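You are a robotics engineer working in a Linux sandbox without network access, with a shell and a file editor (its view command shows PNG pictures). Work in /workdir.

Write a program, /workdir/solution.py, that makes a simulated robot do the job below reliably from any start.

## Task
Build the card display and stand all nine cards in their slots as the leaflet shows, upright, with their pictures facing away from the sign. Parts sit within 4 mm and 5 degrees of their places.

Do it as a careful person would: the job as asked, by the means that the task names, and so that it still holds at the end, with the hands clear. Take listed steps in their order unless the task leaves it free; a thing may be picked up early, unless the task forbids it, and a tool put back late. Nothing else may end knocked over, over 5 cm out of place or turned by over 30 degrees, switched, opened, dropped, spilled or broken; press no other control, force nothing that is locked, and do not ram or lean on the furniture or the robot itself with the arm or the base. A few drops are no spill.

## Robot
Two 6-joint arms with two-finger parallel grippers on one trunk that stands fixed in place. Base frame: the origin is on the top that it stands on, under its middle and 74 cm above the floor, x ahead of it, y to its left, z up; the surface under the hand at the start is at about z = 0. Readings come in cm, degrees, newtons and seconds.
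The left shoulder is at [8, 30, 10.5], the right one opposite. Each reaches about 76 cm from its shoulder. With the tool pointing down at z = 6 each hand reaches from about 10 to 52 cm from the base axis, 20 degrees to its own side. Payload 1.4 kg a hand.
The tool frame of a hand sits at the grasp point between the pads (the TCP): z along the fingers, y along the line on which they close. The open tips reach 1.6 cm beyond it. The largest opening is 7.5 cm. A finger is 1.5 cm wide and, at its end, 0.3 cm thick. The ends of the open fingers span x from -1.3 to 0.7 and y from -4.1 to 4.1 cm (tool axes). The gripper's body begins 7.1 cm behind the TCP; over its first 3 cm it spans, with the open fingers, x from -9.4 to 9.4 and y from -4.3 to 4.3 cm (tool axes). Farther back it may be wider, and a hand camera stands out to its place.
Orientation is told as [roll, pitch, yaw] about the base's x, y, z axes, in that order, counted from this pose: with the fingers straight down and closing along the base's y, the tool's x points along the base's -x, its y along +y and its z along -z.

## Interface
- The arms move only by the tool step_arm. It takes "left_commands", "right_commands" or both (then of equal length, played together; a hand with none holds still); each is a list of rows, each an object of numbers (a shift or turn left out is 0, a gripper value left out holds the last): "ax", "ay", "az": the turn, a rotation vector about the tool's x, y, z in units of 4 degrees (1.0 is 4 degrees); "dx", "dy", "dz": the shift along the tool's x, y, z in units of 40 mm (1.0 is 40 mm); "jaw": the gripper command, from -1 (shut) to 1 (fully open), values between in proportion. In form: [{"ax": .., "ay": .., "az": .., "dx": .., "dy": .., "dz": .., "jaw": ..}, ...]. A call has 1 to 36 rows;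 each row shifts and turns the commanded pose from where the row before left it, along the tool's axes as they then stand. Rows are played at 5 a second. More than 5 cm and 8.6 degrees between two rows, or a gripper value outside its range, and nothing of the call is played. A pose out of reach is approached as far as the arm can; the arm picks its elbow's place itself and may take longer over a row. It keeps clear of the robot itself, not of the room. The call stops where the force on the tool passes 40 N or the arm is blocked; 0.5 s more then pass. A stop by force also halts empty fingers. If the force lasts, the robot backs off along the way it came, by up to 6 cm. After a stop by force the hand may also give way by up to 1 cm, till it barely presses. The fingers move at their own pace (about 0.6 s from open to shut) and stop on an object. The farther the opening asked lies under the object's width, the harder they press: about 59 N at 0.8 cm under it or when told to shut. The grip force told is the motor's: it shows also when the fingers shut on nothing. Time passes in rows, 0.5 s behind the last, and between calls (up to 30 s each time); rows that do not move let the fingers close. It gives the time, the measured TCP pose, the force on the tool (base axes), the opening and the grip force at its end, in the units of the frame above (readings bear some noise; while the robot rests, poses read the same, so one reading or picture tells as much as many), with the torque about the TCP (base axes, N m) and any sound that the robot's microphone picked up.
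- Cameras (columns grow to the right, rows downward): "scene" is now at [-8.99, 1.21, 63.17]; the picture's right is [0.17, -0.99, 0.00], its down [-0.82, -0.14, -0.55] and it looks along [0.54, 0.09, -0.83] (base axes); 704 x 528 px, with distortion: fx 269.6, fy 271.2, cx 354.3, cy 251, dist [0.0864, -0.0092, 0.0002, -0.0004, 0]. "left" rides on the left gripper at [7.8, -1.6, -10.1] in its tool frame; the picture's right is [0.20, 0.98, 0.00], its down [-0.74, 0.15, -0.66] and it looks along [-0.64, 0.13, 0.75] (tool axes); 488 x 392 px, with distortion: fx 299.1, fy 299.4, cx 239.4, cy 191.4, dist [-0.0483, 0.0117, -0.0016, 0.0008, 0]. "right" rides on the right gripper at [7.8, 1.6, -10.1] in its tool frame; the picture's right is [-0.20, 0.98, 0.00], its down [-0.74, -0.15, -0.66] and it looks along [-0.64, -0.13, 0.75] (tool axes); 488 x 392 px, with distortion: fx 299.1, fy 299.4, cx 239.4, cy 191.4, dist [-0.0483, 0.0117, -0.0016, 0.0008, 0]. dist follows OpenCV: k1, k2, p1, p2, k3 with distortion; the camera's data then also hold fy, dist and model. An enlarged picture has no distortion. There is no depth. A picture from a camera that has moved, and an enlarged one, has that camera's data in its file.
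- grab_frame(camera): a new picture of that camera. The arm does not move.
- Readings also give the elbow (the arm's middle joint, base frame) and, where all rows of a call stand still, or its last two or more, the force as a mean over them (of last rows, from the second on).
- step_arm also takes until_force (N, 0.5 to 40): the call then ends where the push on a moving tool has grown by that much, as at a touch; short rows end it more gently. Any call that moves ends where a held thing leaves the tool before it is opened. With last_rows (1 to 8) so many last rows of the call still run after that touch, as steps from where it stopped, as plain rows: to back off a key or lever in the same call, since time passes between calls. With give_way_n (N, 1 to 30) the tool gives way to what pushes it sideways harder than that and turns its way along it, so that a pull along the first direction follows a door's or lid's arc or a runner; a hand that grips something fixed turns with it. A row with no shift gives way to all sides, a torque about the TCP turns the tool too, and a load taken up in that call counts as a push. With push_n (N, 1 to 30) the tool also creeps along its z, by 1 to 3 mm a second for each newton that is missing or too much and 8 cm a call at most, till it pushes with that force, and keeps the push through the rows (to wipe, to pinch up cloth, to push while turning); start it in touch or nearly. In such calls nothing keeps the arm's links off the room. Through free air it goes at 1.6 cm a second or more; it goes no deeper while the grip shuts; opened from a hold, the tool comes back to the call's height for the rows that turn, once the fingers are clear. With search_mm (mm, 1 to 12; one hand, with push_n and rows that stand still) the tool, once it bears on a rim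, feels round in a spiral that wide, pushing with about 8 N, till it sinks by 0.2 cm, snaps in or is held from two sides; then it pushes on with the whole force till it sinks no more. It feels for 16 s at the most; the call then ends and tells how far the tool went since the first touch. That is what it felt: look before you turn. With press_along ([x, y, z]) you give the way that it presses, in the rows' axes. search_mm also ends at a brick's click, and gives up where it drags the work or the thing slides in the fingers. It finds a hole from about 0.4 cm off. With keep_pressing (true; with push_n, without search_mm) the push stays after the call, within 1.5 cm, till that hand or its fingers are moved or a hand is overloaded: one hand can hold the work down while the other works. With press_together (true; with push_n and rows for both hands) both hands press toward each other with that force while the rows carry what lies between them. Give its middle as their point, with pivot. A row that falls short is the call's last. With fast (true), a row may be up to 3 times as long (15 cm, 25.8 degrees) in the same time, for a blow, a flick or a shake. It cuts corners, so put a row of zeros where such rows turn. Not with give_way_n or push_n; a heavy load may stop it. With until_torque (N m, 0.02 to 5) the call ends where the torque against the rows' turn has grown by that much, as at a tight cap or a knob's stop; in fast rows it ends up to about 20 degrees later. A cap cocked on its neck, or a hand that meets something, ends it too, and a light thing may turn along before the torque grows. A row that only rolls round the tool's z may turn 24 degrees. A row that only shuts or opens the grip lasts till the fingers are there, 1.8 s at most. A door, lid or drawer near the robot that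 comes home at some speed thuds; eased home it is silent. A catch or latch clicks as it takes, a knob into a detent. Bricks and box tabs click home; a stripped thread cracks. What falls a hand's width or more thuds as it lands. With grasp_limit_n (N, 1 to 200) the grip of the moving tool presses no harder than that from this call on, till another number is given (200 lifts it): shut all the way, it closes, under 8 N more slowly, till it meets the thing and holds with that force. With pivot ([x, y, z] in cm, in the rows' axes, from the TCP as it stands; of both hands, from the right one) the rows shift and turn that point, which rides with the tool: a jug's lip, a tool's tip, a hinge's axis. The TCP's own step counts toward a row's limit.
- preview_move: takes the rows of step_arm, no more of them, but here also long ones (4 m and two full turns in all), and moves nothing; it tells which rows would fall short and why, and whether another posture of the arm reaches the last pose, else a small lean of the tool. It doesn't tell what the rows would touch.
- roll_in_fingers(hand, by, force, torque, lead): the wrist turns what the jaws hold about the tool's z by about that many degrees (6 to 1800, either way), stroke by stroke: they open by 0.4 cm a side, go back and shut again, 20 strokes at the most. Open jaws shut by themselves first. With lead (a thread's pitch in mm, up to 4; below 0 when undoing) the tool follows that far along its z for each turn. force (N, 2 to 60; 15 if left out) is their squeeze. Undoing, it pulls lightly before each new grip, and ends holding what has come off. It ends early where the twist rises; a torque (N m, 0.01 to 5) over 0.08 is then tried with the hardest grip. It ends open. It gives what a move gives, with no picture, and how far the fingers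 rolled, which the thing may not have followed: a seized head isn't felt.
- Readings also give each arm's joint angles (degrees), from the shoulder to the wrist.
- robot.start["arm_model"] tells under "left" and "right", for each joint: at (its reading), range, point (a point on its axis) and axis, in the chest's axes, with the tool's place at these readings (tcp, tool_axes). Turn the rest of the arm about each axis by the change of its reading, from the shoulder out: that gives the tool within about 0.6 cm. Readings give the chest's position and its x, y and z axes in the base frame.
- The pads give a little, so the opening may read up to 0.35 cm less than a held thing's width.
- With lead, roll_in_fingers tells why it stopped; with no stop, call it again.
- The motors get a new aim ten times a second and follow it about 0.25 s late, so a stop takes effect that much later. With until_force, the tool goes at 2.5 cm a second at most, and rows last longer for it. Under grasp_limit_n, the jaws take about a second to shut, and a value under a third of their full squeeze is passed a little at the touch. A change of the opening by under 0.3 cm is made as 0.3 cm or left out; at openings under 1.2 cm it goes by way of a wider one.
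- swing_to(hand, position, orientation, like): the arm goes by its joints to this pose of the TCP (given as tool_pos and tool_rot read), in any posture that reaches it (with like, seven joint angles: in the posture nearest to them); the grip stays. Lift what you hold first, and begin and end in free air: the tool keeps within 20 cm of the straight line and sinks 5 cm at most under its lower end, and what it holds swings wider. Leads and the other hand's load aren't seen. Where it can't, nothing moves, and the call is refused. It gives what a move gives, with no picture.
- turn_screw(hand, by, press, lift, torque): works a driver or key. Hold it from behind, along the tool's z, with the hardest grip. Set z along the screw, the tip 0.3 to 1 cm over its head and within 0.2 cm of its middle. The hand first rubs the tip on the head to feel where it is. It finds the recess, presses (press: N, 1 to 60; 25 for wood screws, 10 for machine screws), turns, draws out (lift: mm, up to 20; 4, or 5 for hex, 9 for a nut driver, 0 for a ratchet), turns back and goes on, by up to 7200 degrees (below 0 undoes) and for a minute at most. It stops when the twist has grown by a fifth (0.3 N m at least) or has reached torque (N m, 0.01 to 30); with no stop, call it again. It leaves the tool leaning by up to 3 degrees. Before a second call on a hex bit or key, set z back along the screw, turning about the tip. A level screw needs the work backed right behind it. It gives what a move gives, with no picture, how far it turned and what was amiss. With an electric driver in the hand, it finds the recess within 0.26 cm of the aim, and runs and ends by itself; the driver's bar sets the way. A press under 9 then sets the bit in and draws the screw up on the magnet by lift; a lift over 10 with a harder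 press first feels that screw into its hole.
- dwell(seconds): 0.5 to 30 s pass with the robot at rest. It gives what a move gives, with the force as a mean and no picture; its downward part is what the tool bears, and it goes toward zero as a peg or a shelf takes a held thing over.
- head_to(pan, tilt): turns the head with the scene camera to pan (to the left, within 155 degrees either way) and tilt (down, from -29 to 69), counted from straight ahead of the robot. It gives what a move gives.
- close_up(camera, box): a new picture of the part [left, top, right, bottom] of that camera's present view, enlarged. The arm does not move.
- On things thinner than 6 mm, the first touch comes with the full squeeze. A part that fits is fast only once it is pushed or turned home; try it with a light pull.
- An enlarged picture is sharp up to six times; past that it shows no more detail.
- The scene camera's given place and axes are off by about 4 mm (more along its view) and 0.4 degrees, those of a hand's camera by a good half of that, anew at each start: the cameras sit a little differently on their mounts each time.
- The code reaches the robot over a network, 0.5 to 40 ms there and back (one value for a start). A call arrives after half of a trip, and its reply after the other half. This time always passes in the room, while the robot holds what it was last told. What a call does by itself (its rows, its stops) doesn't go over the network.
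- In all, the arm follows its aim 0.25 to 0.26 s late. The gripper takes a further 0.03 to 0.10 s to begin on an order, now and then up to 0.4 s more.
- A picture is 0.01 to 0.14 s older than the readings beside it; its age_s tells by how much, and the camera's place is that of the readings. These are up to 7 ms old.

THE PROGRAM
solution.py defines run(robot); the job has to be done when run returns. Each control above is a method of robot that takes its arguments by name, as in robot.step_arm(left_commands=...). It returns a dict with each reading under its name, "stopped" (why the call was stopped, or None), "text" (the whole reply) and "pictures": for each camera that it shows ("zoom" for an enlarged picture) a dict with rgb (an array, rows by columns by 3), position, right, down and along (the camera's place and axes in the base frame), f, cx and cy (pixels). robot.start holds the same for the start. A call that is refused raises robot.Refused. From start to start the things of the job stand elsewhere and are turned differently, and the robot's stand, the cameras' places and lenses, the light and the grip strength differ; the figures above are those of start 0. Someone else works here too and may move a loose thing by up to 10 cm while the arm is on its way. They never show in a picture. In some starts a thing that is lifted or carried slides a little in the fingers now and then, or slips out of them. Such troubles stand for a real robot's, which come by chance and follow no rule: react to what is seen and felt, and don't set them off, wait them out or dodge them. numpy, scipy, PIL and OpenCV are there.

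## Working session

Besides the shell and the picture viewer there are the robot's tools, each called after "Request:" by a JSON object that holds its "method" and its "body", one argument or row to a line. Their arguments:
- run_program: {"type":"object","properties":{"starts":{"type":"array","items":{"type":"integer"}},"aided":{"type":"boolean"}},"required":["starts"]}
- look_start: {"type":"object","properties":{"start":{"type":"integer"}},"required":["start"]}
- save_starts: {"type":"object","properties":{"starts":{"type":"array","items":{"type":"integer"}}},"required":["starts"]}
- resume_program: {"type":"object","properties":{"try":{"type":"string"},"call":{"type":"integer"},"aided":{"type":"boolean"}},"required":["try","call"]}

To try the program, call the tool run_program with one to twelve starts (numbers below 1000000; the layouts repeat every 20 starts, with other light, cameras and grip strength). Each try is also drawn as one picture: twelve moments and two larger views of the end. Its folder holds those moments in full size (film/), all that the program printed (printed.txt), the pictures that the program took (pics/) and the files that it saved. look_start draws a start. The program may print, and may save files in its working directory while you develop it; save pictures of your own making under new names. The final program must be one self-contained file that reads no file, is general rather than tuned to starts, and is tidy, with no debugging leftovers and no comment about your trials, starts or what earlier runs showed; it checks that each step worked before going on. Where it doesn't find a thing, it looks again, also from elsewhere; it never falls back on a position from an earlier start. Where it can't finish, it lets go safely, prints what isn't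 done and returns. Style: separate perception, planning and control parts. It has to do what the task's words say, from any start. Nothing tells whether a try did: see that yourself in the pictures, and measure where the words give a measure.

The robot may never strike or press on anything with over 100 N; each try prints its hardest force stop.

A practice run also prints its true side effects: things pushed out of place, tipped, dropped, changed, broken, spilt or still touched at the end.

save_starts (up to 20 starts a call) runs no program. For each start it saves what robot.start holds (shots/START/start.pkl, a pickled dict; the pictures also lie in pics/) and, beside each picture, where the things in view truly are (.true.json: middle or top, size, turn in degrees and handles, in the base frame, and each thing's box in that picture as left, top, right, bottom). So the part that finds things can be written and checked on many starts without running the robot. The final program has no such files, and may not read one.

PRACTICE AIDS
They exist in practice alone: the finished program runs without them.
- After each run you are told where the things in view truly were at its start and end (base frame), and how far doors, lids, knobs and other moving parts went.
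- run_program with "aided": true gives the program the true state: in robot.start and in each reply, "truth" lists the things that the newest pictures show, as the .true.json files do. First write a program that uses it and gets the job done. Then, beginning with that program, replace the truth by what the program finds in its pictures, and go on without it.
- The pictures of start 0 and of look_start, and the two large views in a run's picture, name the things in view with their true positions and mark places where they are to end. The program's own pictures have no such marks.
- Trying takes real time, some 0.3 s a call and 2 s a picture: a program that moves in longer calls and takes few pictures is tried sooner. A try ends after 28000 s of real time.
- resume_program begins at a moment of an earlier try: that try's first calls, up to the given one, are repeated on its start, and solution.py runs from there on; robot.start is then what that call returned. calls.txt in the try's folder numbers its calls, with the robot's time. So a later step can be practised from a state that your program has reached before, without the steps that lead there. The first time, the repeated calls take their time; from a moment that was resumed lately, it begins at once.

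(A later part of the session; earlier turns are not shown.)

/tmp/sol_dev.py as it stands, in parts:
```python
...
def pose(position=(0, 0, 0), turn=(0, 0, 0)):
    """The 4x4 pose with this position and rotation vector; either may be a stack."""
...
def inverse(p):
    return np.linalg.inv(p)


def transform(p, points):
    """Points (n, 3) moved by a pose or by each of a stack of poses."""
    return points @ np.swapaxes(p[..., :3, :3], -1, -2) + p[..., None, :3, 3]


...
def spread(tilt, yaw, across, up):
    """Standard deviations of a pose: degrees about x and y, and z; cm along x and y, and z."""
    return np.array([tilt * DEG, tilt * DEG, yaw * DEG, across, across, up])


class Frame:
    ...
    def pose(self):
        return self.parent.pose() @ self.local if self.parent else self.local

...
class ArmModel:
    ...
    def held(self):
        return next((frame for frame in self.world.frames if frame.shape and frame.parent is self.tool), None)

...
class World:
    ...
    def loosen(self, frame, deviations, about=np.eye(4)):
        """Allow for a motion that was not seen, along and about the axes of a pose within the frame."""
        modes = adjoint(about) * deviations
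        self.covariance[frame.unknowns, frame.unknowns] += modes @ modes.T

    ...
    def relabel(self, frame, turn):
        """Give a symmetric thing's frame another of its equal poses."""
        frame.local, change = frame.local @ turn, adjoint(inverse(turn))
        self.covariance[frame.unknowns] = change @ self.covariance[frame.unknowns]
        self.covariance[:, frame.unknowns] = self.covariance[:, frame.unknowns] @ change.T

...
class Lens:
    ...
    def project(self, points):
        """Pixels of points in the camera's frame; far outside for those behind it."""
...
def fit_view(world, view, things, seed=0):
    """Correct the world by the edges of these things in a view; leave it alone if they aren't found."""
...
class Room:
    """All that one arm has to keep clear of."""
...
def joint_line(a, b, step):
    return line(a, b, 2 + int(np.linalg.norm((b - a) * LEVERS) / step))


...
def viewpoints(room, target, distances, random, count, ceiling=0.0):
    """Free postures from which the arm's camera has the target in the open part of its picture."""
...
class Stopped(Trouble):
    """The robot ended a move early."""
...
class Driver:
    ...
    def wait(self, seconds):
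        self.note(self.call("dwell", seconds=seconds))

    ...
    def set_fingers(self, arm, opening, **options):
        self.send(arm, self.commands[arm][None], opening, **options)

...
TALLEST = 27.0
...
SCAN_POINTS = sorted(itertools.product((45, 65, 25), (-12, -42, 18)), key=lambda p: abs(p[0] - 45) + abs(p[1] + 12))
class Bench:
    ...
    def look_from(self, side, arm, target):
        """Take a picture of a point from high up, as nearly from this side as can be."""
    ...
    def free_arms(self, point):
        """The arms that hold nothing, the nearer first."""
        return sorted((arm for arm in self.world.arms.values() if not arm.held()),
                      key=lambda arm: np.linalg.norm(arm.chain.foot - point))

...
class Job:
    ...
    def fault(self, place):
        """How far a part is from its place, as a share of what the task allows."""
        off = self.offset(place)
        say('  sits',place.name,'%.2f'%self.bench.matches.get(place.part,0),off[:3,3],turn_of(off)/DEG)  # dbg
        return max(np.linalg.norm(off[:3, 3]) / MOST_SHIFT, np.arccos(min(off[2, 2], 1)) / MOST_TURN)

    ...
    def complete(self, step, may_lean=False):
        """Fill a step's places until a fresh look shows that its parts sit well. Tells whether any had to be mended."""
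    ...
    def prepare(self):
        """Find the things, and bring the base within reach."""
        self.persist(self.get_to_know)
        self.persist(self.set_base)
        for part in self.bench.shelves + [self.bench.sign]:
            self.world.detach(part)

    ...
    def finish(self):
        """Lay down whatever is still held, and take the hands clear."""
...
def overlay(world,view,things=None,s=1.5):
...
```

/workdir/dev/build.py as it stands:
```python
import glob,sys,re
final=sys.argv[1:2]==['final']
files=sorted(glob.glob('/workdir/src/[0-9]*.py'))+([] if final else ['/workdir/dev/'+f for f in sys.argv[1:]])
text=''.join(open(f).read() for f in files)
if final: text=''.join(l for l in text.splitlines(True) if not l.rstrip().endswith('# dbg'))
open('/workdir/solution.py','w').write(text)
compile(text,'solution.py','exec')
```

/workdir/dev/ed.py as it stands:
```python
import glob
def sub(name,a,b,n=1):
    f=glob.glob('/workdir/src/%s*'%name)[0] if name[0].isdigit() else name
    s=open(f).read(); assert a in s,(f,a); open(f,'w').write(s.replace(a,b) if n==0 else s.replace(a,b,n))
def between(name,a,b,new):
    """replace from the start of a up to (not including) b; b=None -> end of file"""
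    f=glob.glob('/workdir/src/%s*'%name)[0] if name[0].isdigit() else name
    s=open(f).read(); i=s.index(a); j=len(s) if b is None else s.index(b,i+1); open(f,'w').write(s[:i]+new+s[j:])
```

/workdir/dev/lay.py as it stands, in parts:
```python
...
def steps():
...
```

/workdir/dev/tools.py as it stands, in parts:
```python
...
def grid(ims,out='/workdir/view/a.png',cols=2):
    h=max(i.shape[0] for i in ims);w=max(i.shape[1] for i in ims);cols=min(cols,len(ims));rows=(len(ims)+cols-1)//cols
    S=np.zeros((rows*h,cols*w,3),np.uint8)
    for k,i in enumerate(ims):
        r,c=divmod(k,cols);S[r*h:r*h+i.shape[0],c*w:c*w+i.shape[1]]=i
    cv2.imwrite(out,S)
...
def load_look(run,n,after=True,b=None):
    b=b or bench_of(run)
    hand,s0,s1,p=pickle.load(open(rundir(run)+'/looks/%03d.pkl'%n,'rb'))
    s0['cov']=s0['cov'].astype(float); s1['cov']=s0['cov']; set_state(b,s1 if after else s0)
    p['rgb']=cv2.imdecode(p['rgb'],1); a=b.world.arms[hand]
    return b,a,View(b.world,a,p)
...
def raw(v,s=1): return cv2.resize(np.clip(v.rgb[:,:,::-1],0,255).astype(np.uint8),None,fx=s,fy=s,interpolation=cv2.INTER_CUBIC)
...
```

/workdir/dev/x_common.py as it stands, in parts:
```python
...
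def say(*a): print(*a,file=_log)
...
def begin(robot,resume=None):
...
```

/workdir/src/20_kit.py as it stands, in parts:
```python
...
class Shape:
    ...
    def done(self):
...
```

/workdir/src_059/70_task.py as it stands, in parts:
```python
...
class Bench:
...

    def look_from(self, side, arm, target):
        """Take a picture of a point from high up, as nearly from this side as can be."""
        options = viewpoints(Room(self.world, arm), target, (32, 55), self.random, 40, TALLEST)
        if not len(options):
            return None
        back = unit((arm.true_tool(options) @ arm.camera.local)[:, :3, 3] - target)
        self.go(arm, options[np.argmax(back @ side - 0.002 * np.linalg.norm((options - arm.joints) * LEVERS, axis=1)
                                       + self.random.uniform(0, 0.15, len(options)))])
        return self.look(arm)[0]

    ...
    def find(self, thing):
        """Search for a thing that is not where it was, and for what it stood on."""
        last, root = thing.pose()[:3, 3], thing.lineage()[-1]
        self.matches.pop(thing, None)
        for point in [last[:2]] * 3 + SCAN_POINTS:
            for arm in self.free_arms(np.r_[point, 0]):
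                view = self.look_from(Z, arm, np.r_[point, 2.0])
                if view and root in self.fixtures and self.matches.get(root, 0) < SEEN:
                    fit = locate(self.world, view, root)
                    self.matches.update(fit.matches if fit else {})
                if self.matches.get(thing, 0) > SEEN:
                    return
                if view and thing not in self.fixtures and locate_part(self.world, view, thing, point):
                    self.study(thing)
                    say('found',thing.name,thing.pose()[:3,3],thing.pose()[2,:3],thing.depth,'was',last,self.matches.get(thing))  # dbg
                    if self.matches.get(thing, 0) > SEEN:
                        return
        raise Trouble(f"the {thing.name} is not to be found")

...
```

View /workdir/view/a.png

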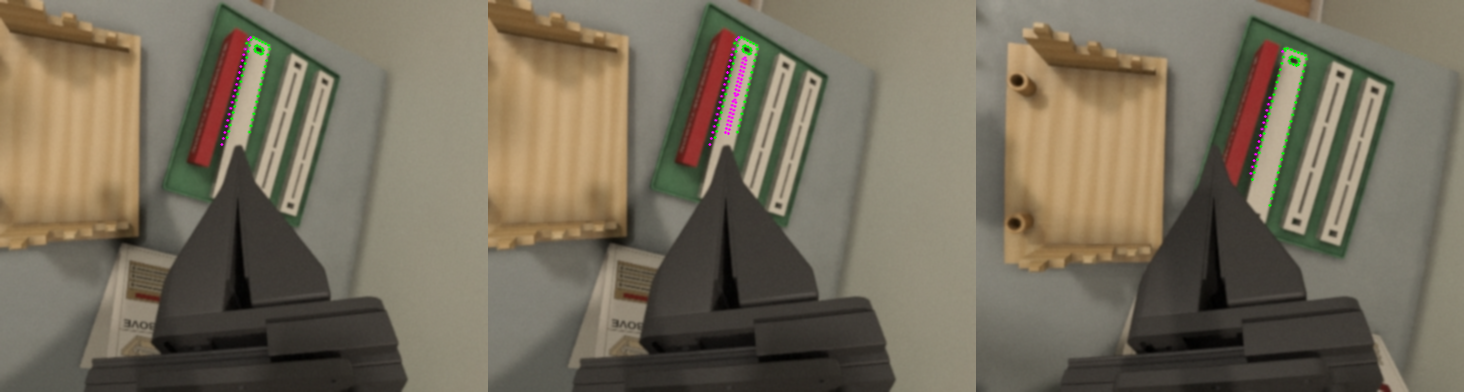

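```bash
cd /workdir/dev; cat > e14.py <<'E'
from ed import *
sub('70','''    def look_from(self, side, arm, target):
        """Take a picture of a point from high up, as nearly from this side as can be."""
        options = viewpoints(Room(self.world, arm), target, (32, 55), self.random, 40, TALLEST)
''','''    def look_from(self, side, arm, target, distances=(32, 55), ceiling=TALLEST):
        """Take a picture of a point from high up, as nearly from this side as can be."""
        options = viewpoints(Room(self.world, arm), target, distances, self.random, 40, ceiling)
''')
sub('70','''        for point in [last[:2]] * 3 + SCAN_POINTS:
            for arm in self.free_arms(np.r_[point, 0]):
                view = self.look_from(Z, arm, np.r_[point, 2.0])
''','''        closely = [(last[:2], (26, 38), 14.0)] if thing.shape.weight and root is thing else []
        for point, *how in ([(last[:2],)] + closely) * 3 + [(point,) for point in SCAN_POINTS]:
            for arm in self.free_arms(np.r_[point, 0]):
                view = self.look_from(Z, arm, np.r_[point, 2.0], *how)
''')
E
python3 e14.py; cat x_a.py; cat > x_c.py <<'E'


def run(robot):
    import traceback
    b=begin(robot); j=b.job
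    rnd=np.random.default_rng(int(abs(robot.start['right_tool_pos'][0])*1000)+int(time.time()))
    follow=b.driver.follow; done=[]
    def dropping(a,way,*r,**k):
        part=a.held()
        if part and part.name in ('shelf','sign') and part not in done:
            done.append(part); pts=np.vstack([joint_line(p,q,1.0) for p,q in zip([a.joints]+list(way),way)])
            f=rnd.uniform(0.05,0.8); sub=pts[:int(len(pts)*f)+1:4][1:]
            if len(sub): follow(a,sub,0.7)
            say('DROP',part.name,'%.2f'%f,(part.pose()@pose(part.shape.middle))[:3,3],part.pose()[2,:3])
            b.driver.set_fingers(a,part.width+1.0); b.driver.wait(1.0); b.driver.set_fingers(a,0.0)
            raise Stopped('dropped '+part.name)
        return follow(a,way,*r,**k)
    b.driver.follow=dropping
    try:
        j.prepare()
        for step in j.steps[:6]: j.complete(step,may_lean=True)
    except Exception: say(traceback.format_exc()); print(traceback.format_exc()[-60:])
    j.finish()
    print(len(done),'drops',[p.name for p in j.places[:8] if not p.part or j.fault(p)>1])
E
python3 build.py x_common.py x_c.py
```

```text
def judge(b,j):
    """aided runs only: the true offsets at the end"""
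    r=b.driver.robot; seen={}
    def take(reply):
        t=reply.get('truth',[]); t=t.get('things',[]) if isinstance(t,dict) else t
        for x in t: seen[(x['name'],tuple(x['centre']))]=x
    take(r.grab_frame(camera='scene'))
    for place in (j.places[-1],j.places[-2],j.places[0]):
        if place.part:
            try: b.look_at(place.part,(16,24))
            except Trouble: pass
            for arm in b.world.arms.values(): take(r.close_up(camera=arm.hand,box=Sight(arm,transform(place.part.pose(),place.part.shape.skin)).box or [100,80,380,300]))
    base=[x for x in seen.values() if x['name']=='display base'][-1]
    yaw=yaw_of(b.base.pose())
    if abs(yaw/DEG-base['yaw'])>0.8: yaw=base['yaw']*DEG
    B=pose((*base['centre'][:2],0),yaw*Z); out=[]
    for p in j.places:
        key=p.kind.split()[0]; mid={'side':5.7,'shelf':.8,'post':10,'sign':2.25}.get(p.kind,4.25)
        c=[x for x in seen.values() if key in x['name'].split()[0 if 'card' in p.kind else -1]]
        if not c: out.append(p.name+' ?'); continue
        offs=[transform(inverse(B@p.local@pose(mid*Z)),np.array([x['centre']]))[0] for x in c]; k=int(np.argmin(np.linalg.norm(offs,axis=1)))
        dy=(c[k]['yaw']-yaw/DEG+180)%360-180; dy=0 if p.kind=='post' else (dy+90)%180-90 if p.kind=='shelf' else dy
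        say('truth',p.name,offs[k],'yaw %.0f'%dy,'tilt',c[k]['tilt'])
        if np.linalg.norm(offs[k])>0.3 or abs(dy)>3 or c[k]['tilt']>3: out.append('%s %.2f/%d/%.0f'%(p.name,np.linalg.norm(offs[k]),c[k]['tilt'],dy))
    print('truth:',out)


def run(robot):
    import traceback
    aided='truth' in robot.start
    b=begin(robot,which(robot,'[0-9]*') if robot.start['clock']>0 else None); j=b.job
    try:
        if b.base.known: j.get_to_know=lambda:None
        if any(p.part for p in j.places): j.set_base=lambda:None
        j.prepare(); j.build(); j.review()
    except Exception: say(traceback.format_exc()); print(traceback.format_exc()[-300:])
    j.finish()
    u=j.undone(); say('cpu',time.process_time(),'undone',u); print('undone',len(u),u[:1])
    if aided:
        try: judge(b,j)
        except Exception: print(traceback.format_exc()[-300:])
        j.finish()
```

Request:
{"method": "run_program", "body": {
  "starts": [112,113,114,115,116,117,118,119]
}}

```text
start 112: the program ran to its end; ended at 1334 s after 712 calls; force stops 0; side effects: none; picture: runs/060_start112/film.png
truly, at the start (base frame, cm): display base middle [46.7, -8.4, 2.5], turned 138.0 degrees; stepped side middle [23.1, 22.0, 6.2], turned 137.0 degrees; sign post middle [11.2, 8.7, 10.5], turned 137.0 degrees; stepped side middle [20.1, 24.8, 6.2], turned 137.0 degrees; sign post middle [11.3, 15.0, 10.5], turned 137.0 degrees; display sign middle [62.1, -22.9, 2.8], turned -136.0 degrees; card shelf middle [75.5, -36.7, 1.3], turned -136.0 degrees; red tree card middle [25.5, 15.0, 5.0], turned 137.0 degrees; blue star card middle [30.1, 7.0, 5.0], turned 137.0 degrees; yellow bauble card middle [18.1, 7.1, 5.0], turned 137.0 degrees; card shelf middle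 [70.9, -32.0, 1.3], turned -136.0 degrees; green heart card middle [37.5, 14.9, 5.0], turned 137.0 degrees; pink snowman card middle [29.2, 18.9, 5.0], turned 137.0 degrees; purple wreath card middle [33.8, 10.9, 5.0], turned 137.0 degrees; card shelf middle [66.3, -27.2, 1.3], turned -136.0 degrees; orange gift card middle [26.4, 3.0, 5.0], turned 137.0 degrees
truly, at the end (base frame, cm): display base middle [40.0, -13.6, 2.5], turned 55.0 degrees; stepped side middle [48.3, -4.8, 6.3], turned 55.0 degrees; sign post middle [38.7, -2.2, 12.2], turned 41.0 degrees; stepped side middle [34.5, -24.4, 6.3], turned 55.0 degrees; sign post middle [28.9, -16.1, 12.2], turned 23.0 degrees; display sign middle [33.8, -9.1, 21.9], turned 55.0 degrees; card shelf middle [37.8, -11.9, 10.8], turned -125.0 degrees; red tree card middle [25.5, 15.0, 5.0], turned 137.0 degrees; blue star card middle [30.1, 7.0, 5.0], turned 137.0 degrees; yellow bauble card middle [18.1, 7.1, 5.0], turned 137.0 degrees; card shelf middle [41.3, -14.6, 7.8], turned -125.0 degrees; green heart card middle [37.5, 14.9, 5.0], turned 137.0 degrees; pink snowman card middle [29.2, 18.9, 5.0], turned 137.0 degrees; purple wreath card middle [33.8, 10.9, 5.0], turned 137.0 degrees; card shelf middle [45.1, -17.2, 4.8], turned -125.0 degrees; orange gift card middle [26.4, 3.0, 5.0], turned 137.0 degrees
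4 drops []

start 113: the program ran to its end; ended at 1387 s after 712 calls; force stops 0; side effects: none; picture: runs/060_start113/film.png
truly, at the start (base frame, cm): display base middle [46.1, -8.3, 2.5], turned -155.0 degrees; stepped side middle [24.2, 21.9, 6.2], turned 134.0 degrees; sign post middle [11.7, 9.2, 10.5], turned 134.0 degrees; stepped side middle [21.4, 24.7, 6.2], turned 134.0 degrees; sign post middle [12.1, 15.4, 10.5], turned 134.0 degrees; display sign middle [62.2, -22.3, 2.8], turned -140.0 degrees; card shelf middle [74.7, -36.9, 1.3], turned -140.0 degrees; red tree card middle [26.3, 14.7, 5.0], turned 134.0 degrees; blue star card middle [30.5, 6.5, 5.0], turned 134.0 degrees; yellow bauble card middle [18.5, 7.2, 5.0], turned 134.0 degrees; card shelf middle [70.4, -31.9, 1.3], turned -140.0 degrees; green heart card middle [38.2, 14.0, 5.0], turned 134.0 degrees; pink snowman card middle [30.2, 18.4, 5.0], turned 134.0 degrees; purple wreath card middle [34.3, 10.2, 5.0], turned 134.0 degrees; card shelf middle [66.1, -26.9, 1.3], turned -140.0 degrees; orange gift card middle [26.6, 2.7, 5.0], turned 134.0 degrees
truly, at the end (base frame, cm): display base middle [40.9, -14.0, 2.5], turned 56.0 degrees; stepped side middle [35.7, -25.0, 6.3], turned 56.0 degrees; sign post middle [39.2, -2.7, 12.2], turned 37.0 degrees; stepped side middle [49.0, -5.0, 6.3], turned 56.0 degrees; sign post middle [29.8, -16.8, 12.2], turned 99.0 degrees; display sign middle [34.5, -9.8, 21.9], turned 56.0 degrees; card shelf middle [38.5, -12.5, 10.8], turned -124.0 degrees; red tree card middle [26.1, 15.0, 5.0], turned 134.0 degrees; blue star card middle [30.3, 6.8, 5.0], turned 134.0 degrees; yellow bauble card middle [18.4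, 7.5, 5.0], turned 134.0 degrees; card shelf middle [42.3, -15.0, 7.8], turned -124.0 degrees; green heart card middle [38.1, 14.4, 5.0], turned 134.0 degrees; pink snowman card middle [30.0, 18.8, 5.0], turned 134.0 degrees; purple wreath card middle [34.2, 10.6, 5.0], turned 134.0 degrees; card shelf middle [46.0, -17.5, 4.8], turned 56.0 degrees; orange gift card middle [26.5, 3.1, 5.0], turned 134.0 degrees
4 drops []

start 114: the program ran to its end; ended at 1019 s after 490 calls; force stops 0; side effects: display shelf2 on the floor; picture: runs/060_start114/film.png
truly, at the start (base frame, cm): display base middle [44.6, -7.1, 2.5], turned 138.0 degrees; stepped side middle [22.6, 22.3, 6.2], turned 135.0 degrees; sign post middle [10.3, 9.4, 10.5], turned 135.0 degrees; stepped side middle [19.7, 25.1, 6.2], turned 135.0 degrees; sign post middle [10.5, 15.6, 10.5], turned 135.0 degrees; display sign middle [60.8, -21.4, 2.8], turned -135.0 degrees; card shelf middle [74.5, -35.0, 1.3], turned -135.0 degrees; red tree card middle [24.7, 15.1, 5.0], turned 135.0 degrees; blue star card middle [29.1, 7.0, 5.0], turned 135.0 degrees; yellow bauble card middle [17.1, 7.5, 5.0], turned 135.0 degrees; card shelf middle [69.8, -30.3, 1.3], turned -135.0 degrees; green heart card middle [36.7, 14.6, 5.0], turned 135.0 degrees; pink snowman card middle [28.6, 18.9, 5.0], turned 135.0 degrees; purple wreath card middle [32.9, 10.8, 5.0], turned 135.0 degrees; card shelf middle [65.1, -25.7, 1.3], turned -135.0 degrees; orange gift card middle [25.2, 3.2, 5.0], turned 135.0 degrees
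truly, at the end (base frame, cm): display base middle [40.8, -15.7, 2.5], turned 53.0 degrees; stepped side middle [34.9, -26.3, 6.3], turned 53.0 degrees; sign post middle [10.3, 9.4, 10.5], turned 135.0 degrees; stepped side middle [49.3, -7.1, 6.3], turned 53.0 degrees; sign post middle [10.5, 15.6, 10.5], turned 135.0 degrees; display sign middle [61.0, -22.0, 2.8], turned -134.0 degrees; card shelf middle [74.8, -35.3, 1.3], turned -134.0 degrees; red tree card middle [24.7, 15.1, 5.0], turned 135.0 degrees; blue star card middle [29.1, 7.0, 5.0], turned 135.0 degrees; yellow bauble card middle [17.1, 7.5, 5.0], turned 135.0 degrees; card shelf middle [70.1, -30.8, 1.3], turned -134.0 degrees; green heart card middle [36.7, 14.6, 5.0], turned 135.0 degrees; pink snowman card middle [28.6, 19.0, 5.0], turned 135.0 degrees; purple wreath card middle [32.9, 10.8, 5.0], turned 135.0 degrees; card shelf middle [66.3, 60.8, -73.2], turned 71.0 degrees; orange gift card middle [25.2, 3.2, 5.0], turned 135.0 degrees
art)
<run_path>.Astray: the shelf is not where it should be

1 drops ['front shelf', 'middle shelf', 'back shelf', 'left post', 'right post', 'sign']

start 115: the program ran to its end; ended at 685 s after 349 calls; force stops 0; side effects: none; picture: runs/060_start115/film.png
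truly, at the start (base frame, cm): display base middle [43.2, -10.4, 2.5], turned 127.0 degrees; stepped side middle [22.6, 22.3, 6.2], turned 135.0 degrees; sign post middle [10.3, 9.4, 10.5], turned 135.0 degrees; stepped side middle [19.7, 25.1, 6.2], turned 135.0 degrees; sign post middle [10.5, 15.6, 10.5], turned 135.0 degrees; display sign middle [61.4, -24.2, 2.8], turned -137.0 degrees; card shelf middle [74.5, -38.2, 1.3], turned -137.0 degrees; red tree card middle [24.7, 15.1, 5.0], turned 135.0 degrees; blue star card middle [29.1, 7.0, 5.0], turned 135.0 degrees; yellow bauble card middle [17.1, 7.5, 5.0], turned 135.0 degrees; card shelf middle [70.0, -33.4, 1.3], turned -137.0 degrees; green heart card middle [36.7, 14.6, 5.0], turned 135.0 degrees; pink snowman card middle [28.6, 18.9, 5.0], turned 135.0 degrees; purple wreath card middle [32.9, 10.8, 5.0], turned 135.0 degrees; card shelf middle [65.5, -28.6, 1.3], turned -137.0 degrees; orange gift card middle [25.2, 3.2, 5.0], turned 135.0 degrees
truly, at the end (base frame, cm): display base middle [40.7, -16.0, 2.5], turned 53.0 degrees; stepped side middle [34.8, -26.6, 6.3], turned 53.0 degrees; sign post middle [10.3, 9.4, 10.5], turned 135.0 degrees; stepped side middle [49.3, -7.4, 6.3], turned 53.0 degrees; sign post middle [10.5, 15.6, 10.5], turned 135.0 degrees; display sign middle [61.4, -24.2, 2.8], turned -137.0 degrees; card shelf middle [74.5, -38.2, 1.3], turned -137.0 degrees; red tree card middle [24.7, 15.1, 5.0], turned 135.0 degrees; blue star card middle [29.1, 7.0, 5.0], turned 135.0 degrees; yellow bauble card middle [17.1, 7.5, 5.0], turned 135.0 degrees; card shelf middle [70.0, -33.4, 1.3], turned -137.0 degrees; green heart card middle [36.7, 14.6, 5.0], turned 135.0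 degrees; pink snowman card middle [28.6, 19.0, 5.0], turned 135.0 degrees; purple wreath card middle [32.9, 10.8, 5.0], turned 135.0 degrees; card shelf middle [55.8, -20.8, 0.8], turned -135.0 degrees; orange gift card middle [25.2, 3.2, 5.0], turned 135.0 degrees
run_path>.Trouble: there is no way to bring the front shelf

1 drops ['front shelf', 'middle shelf', 'back shelf', 'left post', 'right post', 'sign']

start 116: the program ran to its end; ended at 2416 s after 1519 calls; force stops 0; side effects: none; picture: runs/060_start116/film.png
truly, at the start (base frame, cm): display base middle [41.9, -10.9, 2.5], turned 132.0 degrees; stepped side middle [22.6, 22.3, 6.2], turned 135.0 degrees; sign post middle [10.3, 9.4, 10.5], turned 135.0 degrees; stepped side middle [19.7, 25.1, 6.2], turned 135.0 degrees; sign post middle [10.5, 15.6, 10.5], turned 135.0 degrees; display sign middle [59.7, -22.9, 2.8], turned -133.0 degrees; card shelf middle [73.7, -36.0, 1.3], turned -133.0 degrees; red tree card middle [24.7, 15.1, 5.0], turned 135.0 degrees; blue star card middle [29.1, 7.0, 5.0], turned 135.0 degrees; yellow bauble card middle [17.1, 7.5, 5.0], turned 135.0 degrees; card shelf middle [68.8, -31.5, 1.3], turned -133.0 degrees; green heart card middle [36.7, 14.6, 5.0], turned 135.0 degrees; pink snowman card middle [28.6, 18.9, 5.0], turned 135.0 degrees; purple wreath card middle [32.9, 10.8, 5.0], turned 135.0 degrees; card shelf middle [64.0, -27.0, 1.3], turned -133.0 degrees; orange gift card middle [25.2, 3.2, 5.0], turned 135.0 degrees
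truly, at the end (base frame, cm): display base middle [40.1, -13.1, 2.5], turned 58.0 degrees; stepped side middle [47.9, -3.9, 6.3], turned 58.0 degrees; sign post middle [38.1, -1.9, 12.2], turned 44.0 degrees; stepped side middle [35.2, -24.2, 6.3], turned 58.0 degrees; sign post middle [29.2, -16.3, 12.2], turned -10.0 degrees; display sign middle [27.6, -33.9, 2.3], turned 19.0 degrees; card shelf middle [37.8, -11.6, 10.8], turned 58.0 degrees; red tree card middle [24.6, 15.4, 5.0], turned 135.0 degrees; blue star card middle [28.9, 7.2, 5.0], turned 135.0 degrees; yellow bauble card middle [17.0, 7.8, 5.0], turned 135.0 degrees; card shelf middle [41.6, -14.0, 7.8], turned -122.0 degrees; green heart card middle [36.6, 14.8, 5.0], turned 135.0 degrees; pink snowman card middle [28.5, 19.2, 5.0], turned 135.0 degrees; purple wreath card middle [32.7, 11.0, 5.0], turned 135.0 degrees; card shelf middle [45.4, -16.5, 4.8], turned -122.0 degrees; orange gift card middle [25.1, 3.4, 5.0], turned 135.0 degrees
oes not go in")
<run_path>.Trouble: the sign does not go in

4 drops ['sign']

start 117: the program ran to its end; ended at 1297 s after 708 calls; force stops 0; side effects: none; picture: runs/060_start117/film.png
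truly, at the start (base frame, cm): display base middle [43.8, -11.6, 2.5], turned 134.0 degrees; stepped side middle [24.0, 21.7, 6.2], turned 132.0 degrees; sign post middle [11.1, 9.4, 10.5], turned 132.0 degrees; stepped side middle [21.3, 24.7, 6.2], turned 132.0 degrees; sign post middle [11.7, 15.6, 10.5], turned 132.0 degrees; display sign middle [59.5, -23.4, 2.8], turned -135.0 degrees; card shelf middle [73.1, -36.9, 1.3], turned -135.0 degrees; red tree card middle [25.8, 14.5, 5.0], turned 132.0 degrees; blue star card middle [29.8, 6.1, 5.0], turned 132.0 degrees; yellow bauble card middle [17.8, 7.2, 5.0], turned 132.0 degrees; card shelf middle [68.4, -32.3, 1.3], turned -135.0 degrees; green heart card middle [37.8, 13.4, 5.0], turned 132.0 degrees; pink snowman card middle [29.8, 18.1, 5.0], turned 132.0 degrees; purple wreath card middle [33.8, 9.8, 5.0], turned 132.0 degrees; card shelf middle [63.7, -27.6, 1.3], turned -135.0 degrees; orange gift card middle [25.8, 2.5, 5.0], turned 132.0 degrees
truly, at the end (base frame, cm): display base middle [40.1, -14.9, 2.5], turned 56.0 degrees; stepped side middle [48.2, -5.9, 6.3], turned 56.0 degrees; sign post middle [38.6, -3.6, 12.2], turned 41.0 degrees; stepped side middle [34.8, -25.7, 6.3], turned 56.0 degrees; sign post middle [29.1, -17.6, 12.2], turned -5.0 degrees; display sign middle [63.7, 0.3, 1.1], turned -141.0 degrees; card shelf middle [37.8, -13.3, 10.8], turned -124.0 degrees; red tree card middle [25.5, 15.2, 5.0], turned 131.0 degrees; blue star card middle [29.3, 6.8, 5.0], turned 131.0 degrees; yellow bauble card middle [17.4, 8.1, 5.0], turned 131.0 degrees; card shelf middle [41.5, -15.8, 7.8], turned -124.0 degrees; green heart card middle [37.4, 13.9, 5.0], turned 131.0 degrees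; pink snowman card middle [29.6, 18.7, 5.0], turned 131.0 degrees; purple wreath card middle [33.3, 10.3, 5.0], turned 131.0 degrees; card shelf middle [45.2, -18.4, 4.8], turned -124.0 degrees; orange gift card middle [25.2, 3.3, 5.0], turned 131.0 degrees
me}")
<run_path>.Trouble: there is no way to bring the sign

4 drops ['sign']

start 118: the program ran to its end; ended at 1162 s after 564 calls; force stops 0; side effects: none; picture: runs/060_start118/film.png
truly, at the start (base frame, cm): display base middle [43.1, -11.7, 2.5], turned 133.0 degrees; stepped side middle [22.6, 22.3, 6.2], turned 135.0 degrees; sign post middle [10.3, 9.4, 10.5], turned 135.0 degrees; stepped side middle [19.7, 25.1, 6.2], turned 135.0 degrees; sign post middle [10.5, 15.6, 10.5], turned 135.0 degrees; display sign middle [60.9, -24.8, 2.8], turned -134.0 degrees; card shelf middle [74.6, -38.3, 1.3], turned -134.0 degrees; red tree card middle [24.7, 15.1, 5.0], turned 135.0 degrees; blue star card middle [29.1, 7.0, 5.0], turned 135.0 degrees; yellow bauble card middle [17.1, 7.5, 5.0], turned 135.0 degrees; card shelf middle [69.9, -33.7, 1.3], turned -134.0 degrees; green heart card middle [36.7, 14.6, 5.0], turned 135.0 degrees; pink snowman card middle [28.6, 18.9, 5.0], turned 135.0 degrees; purple wreath card middle [32.9, 10.8, 5.0], turned 135.0 degrees; card shelf middle [65.2, -29.1, 1.3], turned -134.0 degrees; orange gift card middle [25.2, 3.2, 5.0], turned 135.0 degrees
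truly, at the end (base frame, cm): display base middle [40.6, -15.9, 2.5], turned 53.0 degrees; stepped side middle [49.1, -7.4, 6.3], turned 53.0 degrees; sign post middle [10.3, 9.4, 10.5], turned 135.0 degrees; stepped side middle [34.7, -26.6, 6.3], turned 53.0 degrees; sign post middle [10.5, 15.6, 10.5], turned 135.0 degrees; display sign middle [60.9, -24.8, 2.8], turned -135.0 degrees; card shelf middle [74.6, -38.3, 1.3], turned -135.0 degrees; red tree card middle [24.7, 15.1, 5.0], turned 135.0 degrees; blue star card middle [29.1, 7.0, 5.0], turned 135.0 degrees; yellow bauble card middle [17.1, 7.5, 5.0], turned 135.0 degrees; card shelf middle [60.4, -24.7, 5.8], turned -143.0 degrees; green heart card middle [36.7, 14.6, 5.0], turned 135.0 degrees; pink snowman card middle [28.6, 19.0, 5.0], turned 135.0 degrees; purple wreath card middle [32.9, 10.8, 5.0], turned 135.0 degrees; card shelf middle [45.5, -19.7, 4.8], turned -127.0 degrees; orange gift card middle [25.2, 3.2, 5.0], turned 135.0 degrees
un_path>.Trouble: there is no way to bring the middle shelf

2 drops ['middle shelf', 'back shelf', 'left post', 'right post', 'sign']

start 119: the program ran to its end; ended at 1571 s after 761 calls; force stops 0; side effects: display sign on the floor; picture: runs/060_start119/film.png
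truly, at the start (base frame, cm): display base middle [46.3, -8.0, 2.5], turned 140.0 degrees; stepped side middle [22.6, 22.3, 6.2], turned 135.0 degrees; sign post middle [10.3, 9.4, 10.5], turned 135.0 degrees; stepped side middle [19.7, 25.1, 6.2], turned 135.0 degrees; sign post middle [10.5, 15.6, 10.5], turned 135.0 degrees; display sign middle [59.8, -23.7, 2.8], turned -135.0 degrees; card shelf middle [73.3, -37.3, 1.3], turned -135.0 degrees; red tree card middle [24.7, 15.1, 5.0], turned 135.0 degrees; blue star card middle [29.1, 7.0, 5.0], turned 135.0 degrees; yellow bauble card middle [17.1, 7.5, 5.0], turned 135.0 degrees; card shelf middle [68.7, -32.6, 1.3], turned -135.0 degrees; green heart card middle [36.7, 14.6, 5.0], turned 135.0 degrees; pink snowman card middle [28.6, 18.9, 5.0], turned 135.0 degrees; purple wreath card middle [32.9, 10.8, 5.0], turned 135.0 degrees; card shelf middle [64.0, -27.9, 1.3], turned -135.0 degrees; orange gift card middle [25.2, 3.2, 5.0], turned 135.0 degrees
truly, at the end (base frame, cm): display base middle [40.6, -14.2, 2.5], turned 56.0 degrees; stepped side middle [48.7, -5.2, 6.3], turned 56.0 degrees; sign post middle [39.1, -2.9, 12.2], turned 41.0 degrees; stepped side middle [35.3, -25.1, 6.3], turned 56.0 degrees; sign post middle [29.6, -17.0, 12.2], turned -4.0 degrees; display sign middle [155.3, 30.0, -72.9], turned -83.0 degrees; card shelf middle [38.2, -12.6, 10.8], turned -124.0 degrees; red tree card middle [24.7, 15.1, 5.0], turned 135.0 degrees; blue star card middle [29.1, 7.0, 5.0], turned 135.0 degrees; yellow bauble card middle [17.1, 7.5, 5.0], turned 135.0 degrees; card shelf middle [41.9, -15.1, 7.8], turned 56.0 degrees; green heart card middle [36.7, 14.6, 5.0], turned 135.0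 degrees; pink snowman card middle [28.6, 19.0, 5.0], turned 135.0 degrees; purple wreath card middle [32.9, 10.8, 5.0], turned 135.0 degrees; card shelf middle [45.7, -17.6, 4.8], turned -124.0 degrees; orange gift card middle [25.2, 3.2, 5.0], turned 135.0 degrees
 be found")
<run_path>.Trouble: the sign is not to be found

4 drops ['sign']
```

```bash
cd /workdir; for s in 112 113 114 115 116 117 118 119; do echo == $s; grep -E "TROUBLE|!!|^found|reseat|DROP|raked" runs/060_start$s/log.txt | cut -c1-130 | uniq -c | head -32; done
```

```text
== 112
      1 DROP shelf 0.63 [ 58.03 -20.93  17.21] [ 0.24 -0.    0.97]
      1 TROUBLE Stopped dropped shelf
      1 found shelf [ 56.49 -18.69  -0.23] [ 0.02 -0.08  1.  ] 0.0 was [ 58.28 -20.84  16.8 ] 0.0
      1 TROUBLE Astray the shelf is not where it should be
      1   raked [  70.96  -31.98 -135.77] [  69.83  -30.26 -152.38] [  69.74  -30.16 -156.77]
      1 DROP shelf 0.56 [ 56.73 -19.97  14.24] [-0. -0.  1.]
      1 TROUBLE Stopped dropped shelf
      1 found shelf [ 55.71 -18.59   0.38] [ 0.   -0.1   0.99] 0.0 was [ 56.82 -20.    13.53] 0.0
      1   raked [  75.54  -36.71 -135.81] [  73.76  -34.04 -158.57] [  74.03  -34.   -165.81]
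      1 DROP shelf 0.10 [ 72.57 -31.39   5.82] [-0.  0.  1.]
      1 TROUBLE Stopped dropped shelf
      1 found shelf [ 72.38 -31.63   0.24] [ 0.   -0.01  1.  ] 0.0 was [ 72.87 -31.44   5.54] 0.9479156427038541
      1 DROP sign 0.52 [54.95 -9.61 20.8 ] [-0.11 -0.76  0.64]
      1 TROUBLE Stopped dropped sign
      1 found sign [ 60.4  -15.28   0.96] [-0.    1.   -0.01] 0.0 was [54.32 -7.89 19.54] 0.9058749882074503
== 113
      1 DROP shelf 0.16 [ 64.64 -25.71   9.86] [ 0.01 -0.    1.  ]
      1 TROUBLE Stopped dropped shelf
      1 found shelf [ 64.46 -25.99   0.33] [-0.  0.  1.] 0.0 was [ 64.73 -25.72   9.25] 0.9650358401593708
      1   raked [  70.33  -32.29 -139.5 ] [  68.85  -30.29 -160.13] [  69.23  -30.4  -160.5 ]
      1 DROP shelf 0.14 [ 67.02 -27.79  10.34] [-0.    0.01  1.  ]
      1 TROUBLE Stopped dropped shelf
      1 found shelf [ 66.82 -27.95   0.3 ] [-0.   -0.01  1.  ] 0.0 was [ 67.23 -27.78   9.78] 0.8713070325908207
      1   raked [  74.02  -37.36 -139.77] [  72.65  -33.98 -164.16] [  72.69  -34.55 -169.77]
      1 DROP shelf 0.51 [ 58.34 -20.04  17.22] [-0.01  0.    1.  ]
      1 TROUBLE Stopped dropped shelf
      1 found shelf [ 57.95 -19.06  -0.13] [ 0.02 -0.09  1.  ] 0.0 was [ 58.51 -19.92  17.05] 0.0
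      1 TROUBLE Astray the shelf is not where it should be
      1 DROP sign 0.77 [53.72  0.02 26.11] [-0.08 -0.89  0.46]
      1 TROUBLE Stopped dropped sign
      1 found sign [52.13  0.87  0.92] [0. 1. 0.] 0.0 was [53.74  2.03 25.94] 0.8695713757264494
== 114
      1 DROP shelf 0.77 [ 50.9  -20.49  11.58] [ 0. -0.  1.]
      1 TROUBLE Stopped dropped shelf
      1 found shelf [ 54.49 -22.13   1.38] [ 0.01  0.09 -1.  ] 0.0 was [ 51.09 -20.44  11.05] 0.0
      1 found shelf [ 53.92 -48.09   1.63] [-0.    0.99  0.12] 0.0 was [ 51.09 -20.44  11.05] 0.0
      1 found shelf [32.59 24.32  2.24] [ 0.01 -1.    0.05] 0.0 was [ 51.09 -20.44  11.05] 0.0
      1 found shelf [ 54.22 -22.41   1.39] [-0.02 -0.04 -1.  ] 0.0 was [ 51.09 -20.44  11.05] 0.0
      2 TROUBLE Trouble there is no way to bring the front shelf
      4 TROUBLE Astray the shelf is not where it should be
== 115
      1 DROP shelf 0.52 [ 57.21 -22.18  15.79] [0.12 0.   0.99]
      1 TROUBLE Stopped dropped shelf
      1 found shelf [ 55.82 -20.9   -0.12] [ 0.   -0.03  1.  ] 0.0 was [ 57.33 -22.15  15.19] 0.8923679853186888
      6 TROUBLE Trouble there is no way to bring the front shelf
== 116
      1 DROP shelf 0.06 [ 64.13 -27.09   9.33] [ 0.01 -0.01  1.  ]
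      1 TROUBLE Stopped dropped shelf
      1 found shelf [ 63.78 -27.18   0.34] [ 0.   -0.02  1.  ] 0.0 was [ 64.12 -27.12   8.58] 0.9288667427375913
      1   raked [  68.96  -31.52 -133.22] [  67.67  -29.67 -151.81] [  67.67  -29.75 -154.22]
      1 DROP shelf 0.10 [ 66.67 -28.65   8.96] [-0.    0.01  1.  ]
      1 TROUBLE Stopped dropped shelf
      1 found shelf [ 66.55 -28.72   0.36] [0.   0.01 1.  ] 0.0 was [ 66.94 -28.69   8.8 ] 0.9747899159663865
      1   raked [  73.73  -36.05 -133.28] [  71.82  -33.45 -156.48] [  72.1   -33.41 -163.28]
      1 DROP shelf 0.52 [ 58.27 -19.46  14.83] [ 0. -0.  1.]
      1 TROUBLE Stopped dropped shelf
      1 found shelf [ 55.79 -16.88   1.48] [ 0.    0.01 -1.  ] 0.0 was [ 58.12 -19.44  14.28] 0.8358921986227194
      1 DROP sign 0.09 [ 58.64 -21.11  12.2 ] [-0.03 -0.16  0.99]
      1 TROUBLE Stopped dropped sign
      1 found sign [ 61.88 -25.18   1.51] [ 0.    1.   -0.01] 0.0 was [ 58.61 -20.64  10.71] 0.8932101594937312
      6 TROUBLE Trouble the sign does not go in
== 117
      1 DROP shelf 0.49 [ 56.72 -22.49  10.32] [0.   0.01 1.  ]
      1 TROUBLE Stopped dropped shelf
      1 found shelf [ 52.35 -19.36   1.44] [ 0.    0.01 -1.  ] 0.0 was [ 56.86 -22.51   9.62] 1.0
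      1 DROP shelf 0.12 [ 66.97 -30.08   5.65] [-0.01 -0.1   1.  ]
      1 TROUBLE Stopped dropped shelf
      1 found shelf [ 66.82 -30.26   0.31] [ 0.   -0.01  1.  ] 0.0 was [ 66.87 -30.28   4.68] 0.9837837837837838
      1   raked [  73.04  -36.92 -135.13] [  71.38  -33.72 -159.42] [  71.49  -34.22 -165.13]
      1 DROP shelf 0.31 [ 63.75 -25.43  14.55] [0.   0.01 1.  ]
      1 TROUBLE Stopped dropped shelf
      1 found shelf [ 64.27 -28.4    0.31] [ 0. -0.  1.] 0.0 was [ 63.87 -25.38  14.07] 0.8807219348020023
      1 DROP sign 0.51 [57.1  -5.78 17.83] [-0.2  -0.5   0.84]
      1 TROUBLE Stopped dropped sign
      1 found sign [65.31 -1.4   0.96] [-0.    1.   -0.01] 0.0 was [56.67 -4.46 16.11] 0.7164652037620545
      6 TROUBLE Trouble there is no way to bring the sign
== 118
      1 DROP shelf 0.66 [ 54.42 -22.    12.16] [0. 0. 1.]
      1 TROUBLE Stopped dropped shelf
      1 found shelf [ 54.2  -21.96  -0.13] [-0.   -0.02  1.  ] 0.0 was [ 54.51 -21.93  11.47] 0.9304240935693973
      1 TROUBLE Trouble something is in the way at the shelf
      1   raked [  69.91  -33.64 -134.31] [  68.62  -31.34 -153.66] [  68.65  -31.86 -155.31]
      1 !! stopped [ -6.95  53.68  49.43  39.85  68.52 -26.02] []
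      1 TROUBLE Stopped the right arm was stopped: stopped in row 9 (right hand): the held thing left the tool; the commanded pose is now 
      1 found shelf [ 68.59 -31.38   0.34] [-0.   -0.01  1.  ] 0.0 was [ 68.96 -31.38   3.92] 0.9298745786220255
      1 DROP shelf 0.38 [ 60.35 -24.38  13.22] [-0.01 -0.    1.  ]
      1 TROUBLE Stopped dropped shelf
      1 found shelf [ 64.88 -26.22   2.12] [ 0.02  0.08 -1.  ] 0.0 was [ 60.4  -24.27  12.45] 0.0
      1 found shelf [ 61.78 -26.9    2.9 ] [ 0.04  0.07 -1.  ] 0.0 was [ 60.4  -24.27  12.45] 0.0
      1 found shelf [ 43.89 -18.33   8.24] [-0.04 -0.07 -1.  ] 0.0 was [ 60.4  -24.27  12.45] 0.0
      4 TROUBLE Trouble there is no way to bring the middle shelf
== 119
      1 DROP shelf 0.67 [ 58.33 -22.57  16.48] [ 0.3  -0.04  0.95]
      1 TROUBLE Stopped dropped shelf
      1 found shelf [ 55.44 -19.16   1.6 ] [-0.02  0.12 -0.99] 0.0 was [ 58.62 -22.45  16.07] 0.0
      1 DROP shelf 0.44 [ 67.5  -18.93  15.86] [ 0.32 -0.09  0.94]
      1 TROUBLE Stopped dropped shelf
      1 found shelf [ 68.79 -19.68   0.79] [ 0.04 -0.02  1.  ] 0.0 was [ 67.67 -18.83  15.59] 0.9085093645844609
      1   raked [  73.32  -37.27 -135.11] [  71.4   -34.34 -159.3 ] [  71.77  -34.58 -165.11]
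      1 DROP shelf 0.46 [ 59.32 -21.89  15.92] [-0. -0.  1.]
      1 TROUBLE Stopped dropped shelf
      1 found shelf [ 56.55 -16.89   1.42] [ 0. -0. -1.] 0.0 was [ 59.5  -21.84  15.46] 0.7389952156278822
      1 DROP sign 0.50 [55.14 -3.02 38.41] [-0.58 -0.34  0.74]
      1 TROUBLE Stopped dropped sign
```

```bash
cd /workdir; grep -A16 "DROP sign" runs/060_start116/log.txt | cut -c1-150;  grep -A12 "DROP sign" runs/060_start117/log.txt | cut -c1-150; grep -A12 "DROP sign" runs/060_start112/log.txt | grep study;  grep -A12 "DROP sign" runs/060_start113/log.txt | grep study
```

```text
DROP sign 0.09 [ 58.64 -21.11  12.2 ] [-0.03 -0.16  0.99]
TROUBLE Stopped dropped sign
  closed 0.0 of 2.2
  [620] look right z1.0 base 382/0.94
  [622] look right z1.0 base 105/0.83 sign 105/0.82
  study sign [45.17 45.79]
    way 2.8 5
  [624] look right z1.0 base 179/0.83 sign 99/0.87
  study sign [87.1  86.69]
  [626] look right z1.0 base 371/0.85 sign 77/0.89
  study sign [121.78 120.73]
found sign [ 61.88 -25.18   1.51] [ 0.    1.   -0.01] 0.0 was [ 58.61 -20.64  10.71] 0.8932101594937312
> fill t=105
plan sign -4.97 [('right', array([-6.  ,  1.2 ,  2.25]), array([-0.67, -0.74,  0.  ])), ('left', array([3. , 0. , 2.2]), array([0.21, 0.  , 0.98])), (
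> take t=105
  [628] look right z1.0 base 28/0.98 sign 52/1.00
    doubt 0.44
DROP sign 0.51 [57.1  -5.78 17.83] [-0.2  -0.5   0.84]
TROUBLE Stopped dropped sign
  closed 0.0 of 2.2
  [672] look right z1.0 base 612/0.94
  [674] look left z1.0 base 134/0.92 sign 100/0.97
  study sign [52.26 45.39]
  [676] look left z1.0 base 183/0.73 white tray 48/0.91 sign 99/0.87
  study sign [93.71 80.71]
  [678] look left z1.0 base 144/0.74 white tray 14/0.92 sign 100/0.72
  study sign [121.36 101.21]
found sign [65.31 -1.4   0.96] [-0.    1.   -0.01] 0.0 was [56.67 -4.46 16.11] 0.7164652037620545
> fill t=96
plan sign -inf []
  study sign [34.76 34.76]
  study sign [68.37 63.49]
  study sign [105.88  97.78]
  study sign [47.21 39.89]
  study sign [92.81 77.99]
  study sign [134.37 113.07]
```

```bash
cd /workdir/dev; cat > t101.py <<'E'
from tools import *
ims=[]
for a in sys.argv[2:]:
    run,n=a.split(':'); b,arm,v=load_look(sys.argv[1]+'_start'+run,int(n),True); im=raw(v); cv2.putText(im,a,(5,15),0,.5,(255,255,0),1); ims.append(im)
grid(ims,cols=3)
E
python3 t101.py 060 116:622 116:624 116:626 117:674 117:676 117:678
```

```text
(no output)
```

View /workdir/view/a.png

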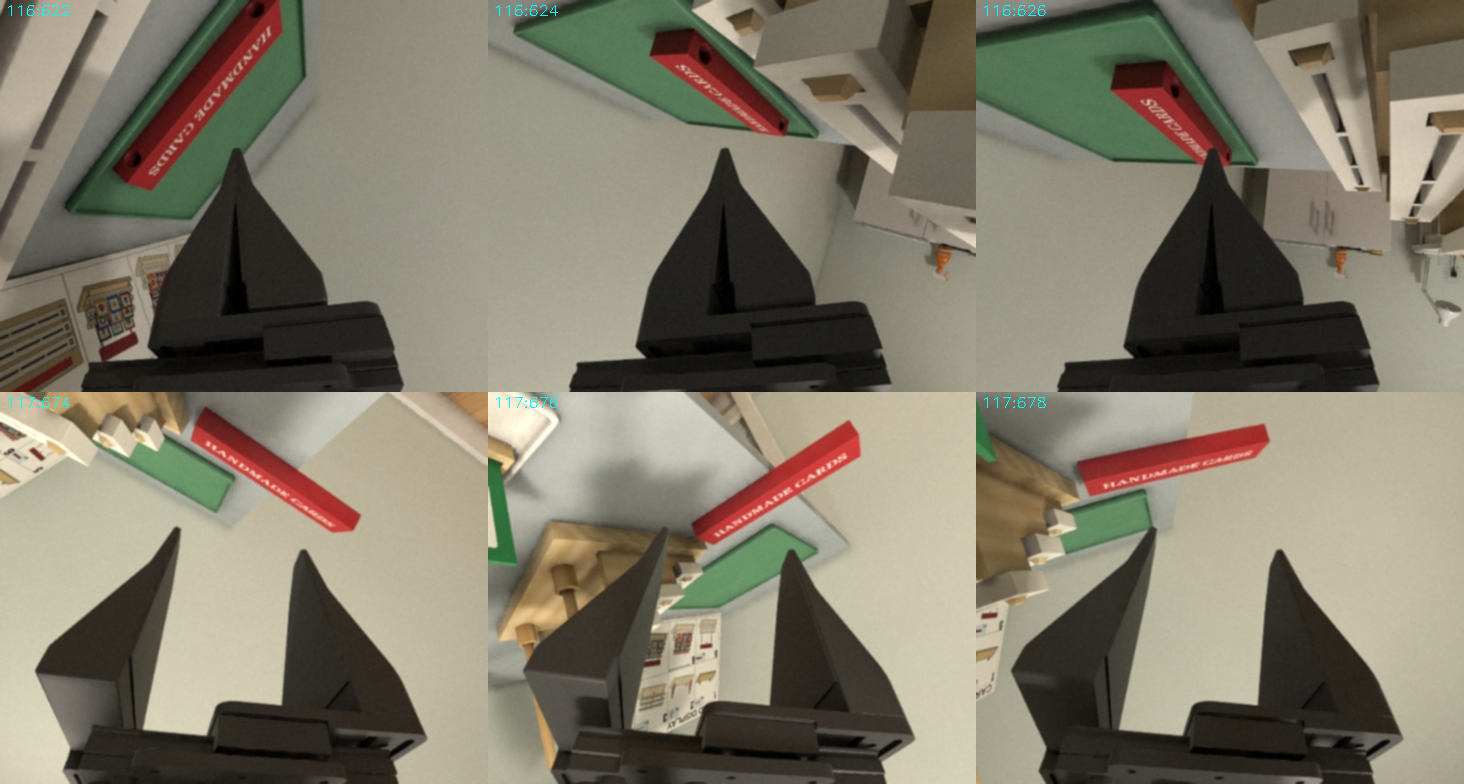

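```bash
cd /workdir/dev; cat > t102.py <<'E'
from tools import *
ims=[]
for a in sys.argv[2:]:
    run,n=a.split(':'); b,arm,v=load_look(sys.argv[1]+'_start'+run,int(n),True); w=b.world; p=b.sign
    p.known=True; w.relabel(p,p.shape.twins[1]); w.loosen(p,spread(1,1,.2,.2)); f=fit_view(w,v,[p]); print(f.total,f.overall,f.merit)
    im=overlay(w,v,[p],4.0)
    for x in (-8.5,8.5):
        c=v.project(transform(inverse(v.camera.pose())@p.pose(),np.array([[x,0,0.]])))[0]*4; c=np.clip(c,120,[im.shape[1]-120,im.shape[0]-120]).astype(int)
        ims.append(im[c[1]-120:c[1]+120,c[0]-120:c[0]+120])
grid(ims,cols=6)
E
python3 t102.py 060 116:622 116:624 116:626
```

```text
117.4 0.9090872141937177 53.89683894634246
113.7 0.9017233438626026 51.36094419717791
73.80000000000001 0.8255437058484975 27.715125491619116
```

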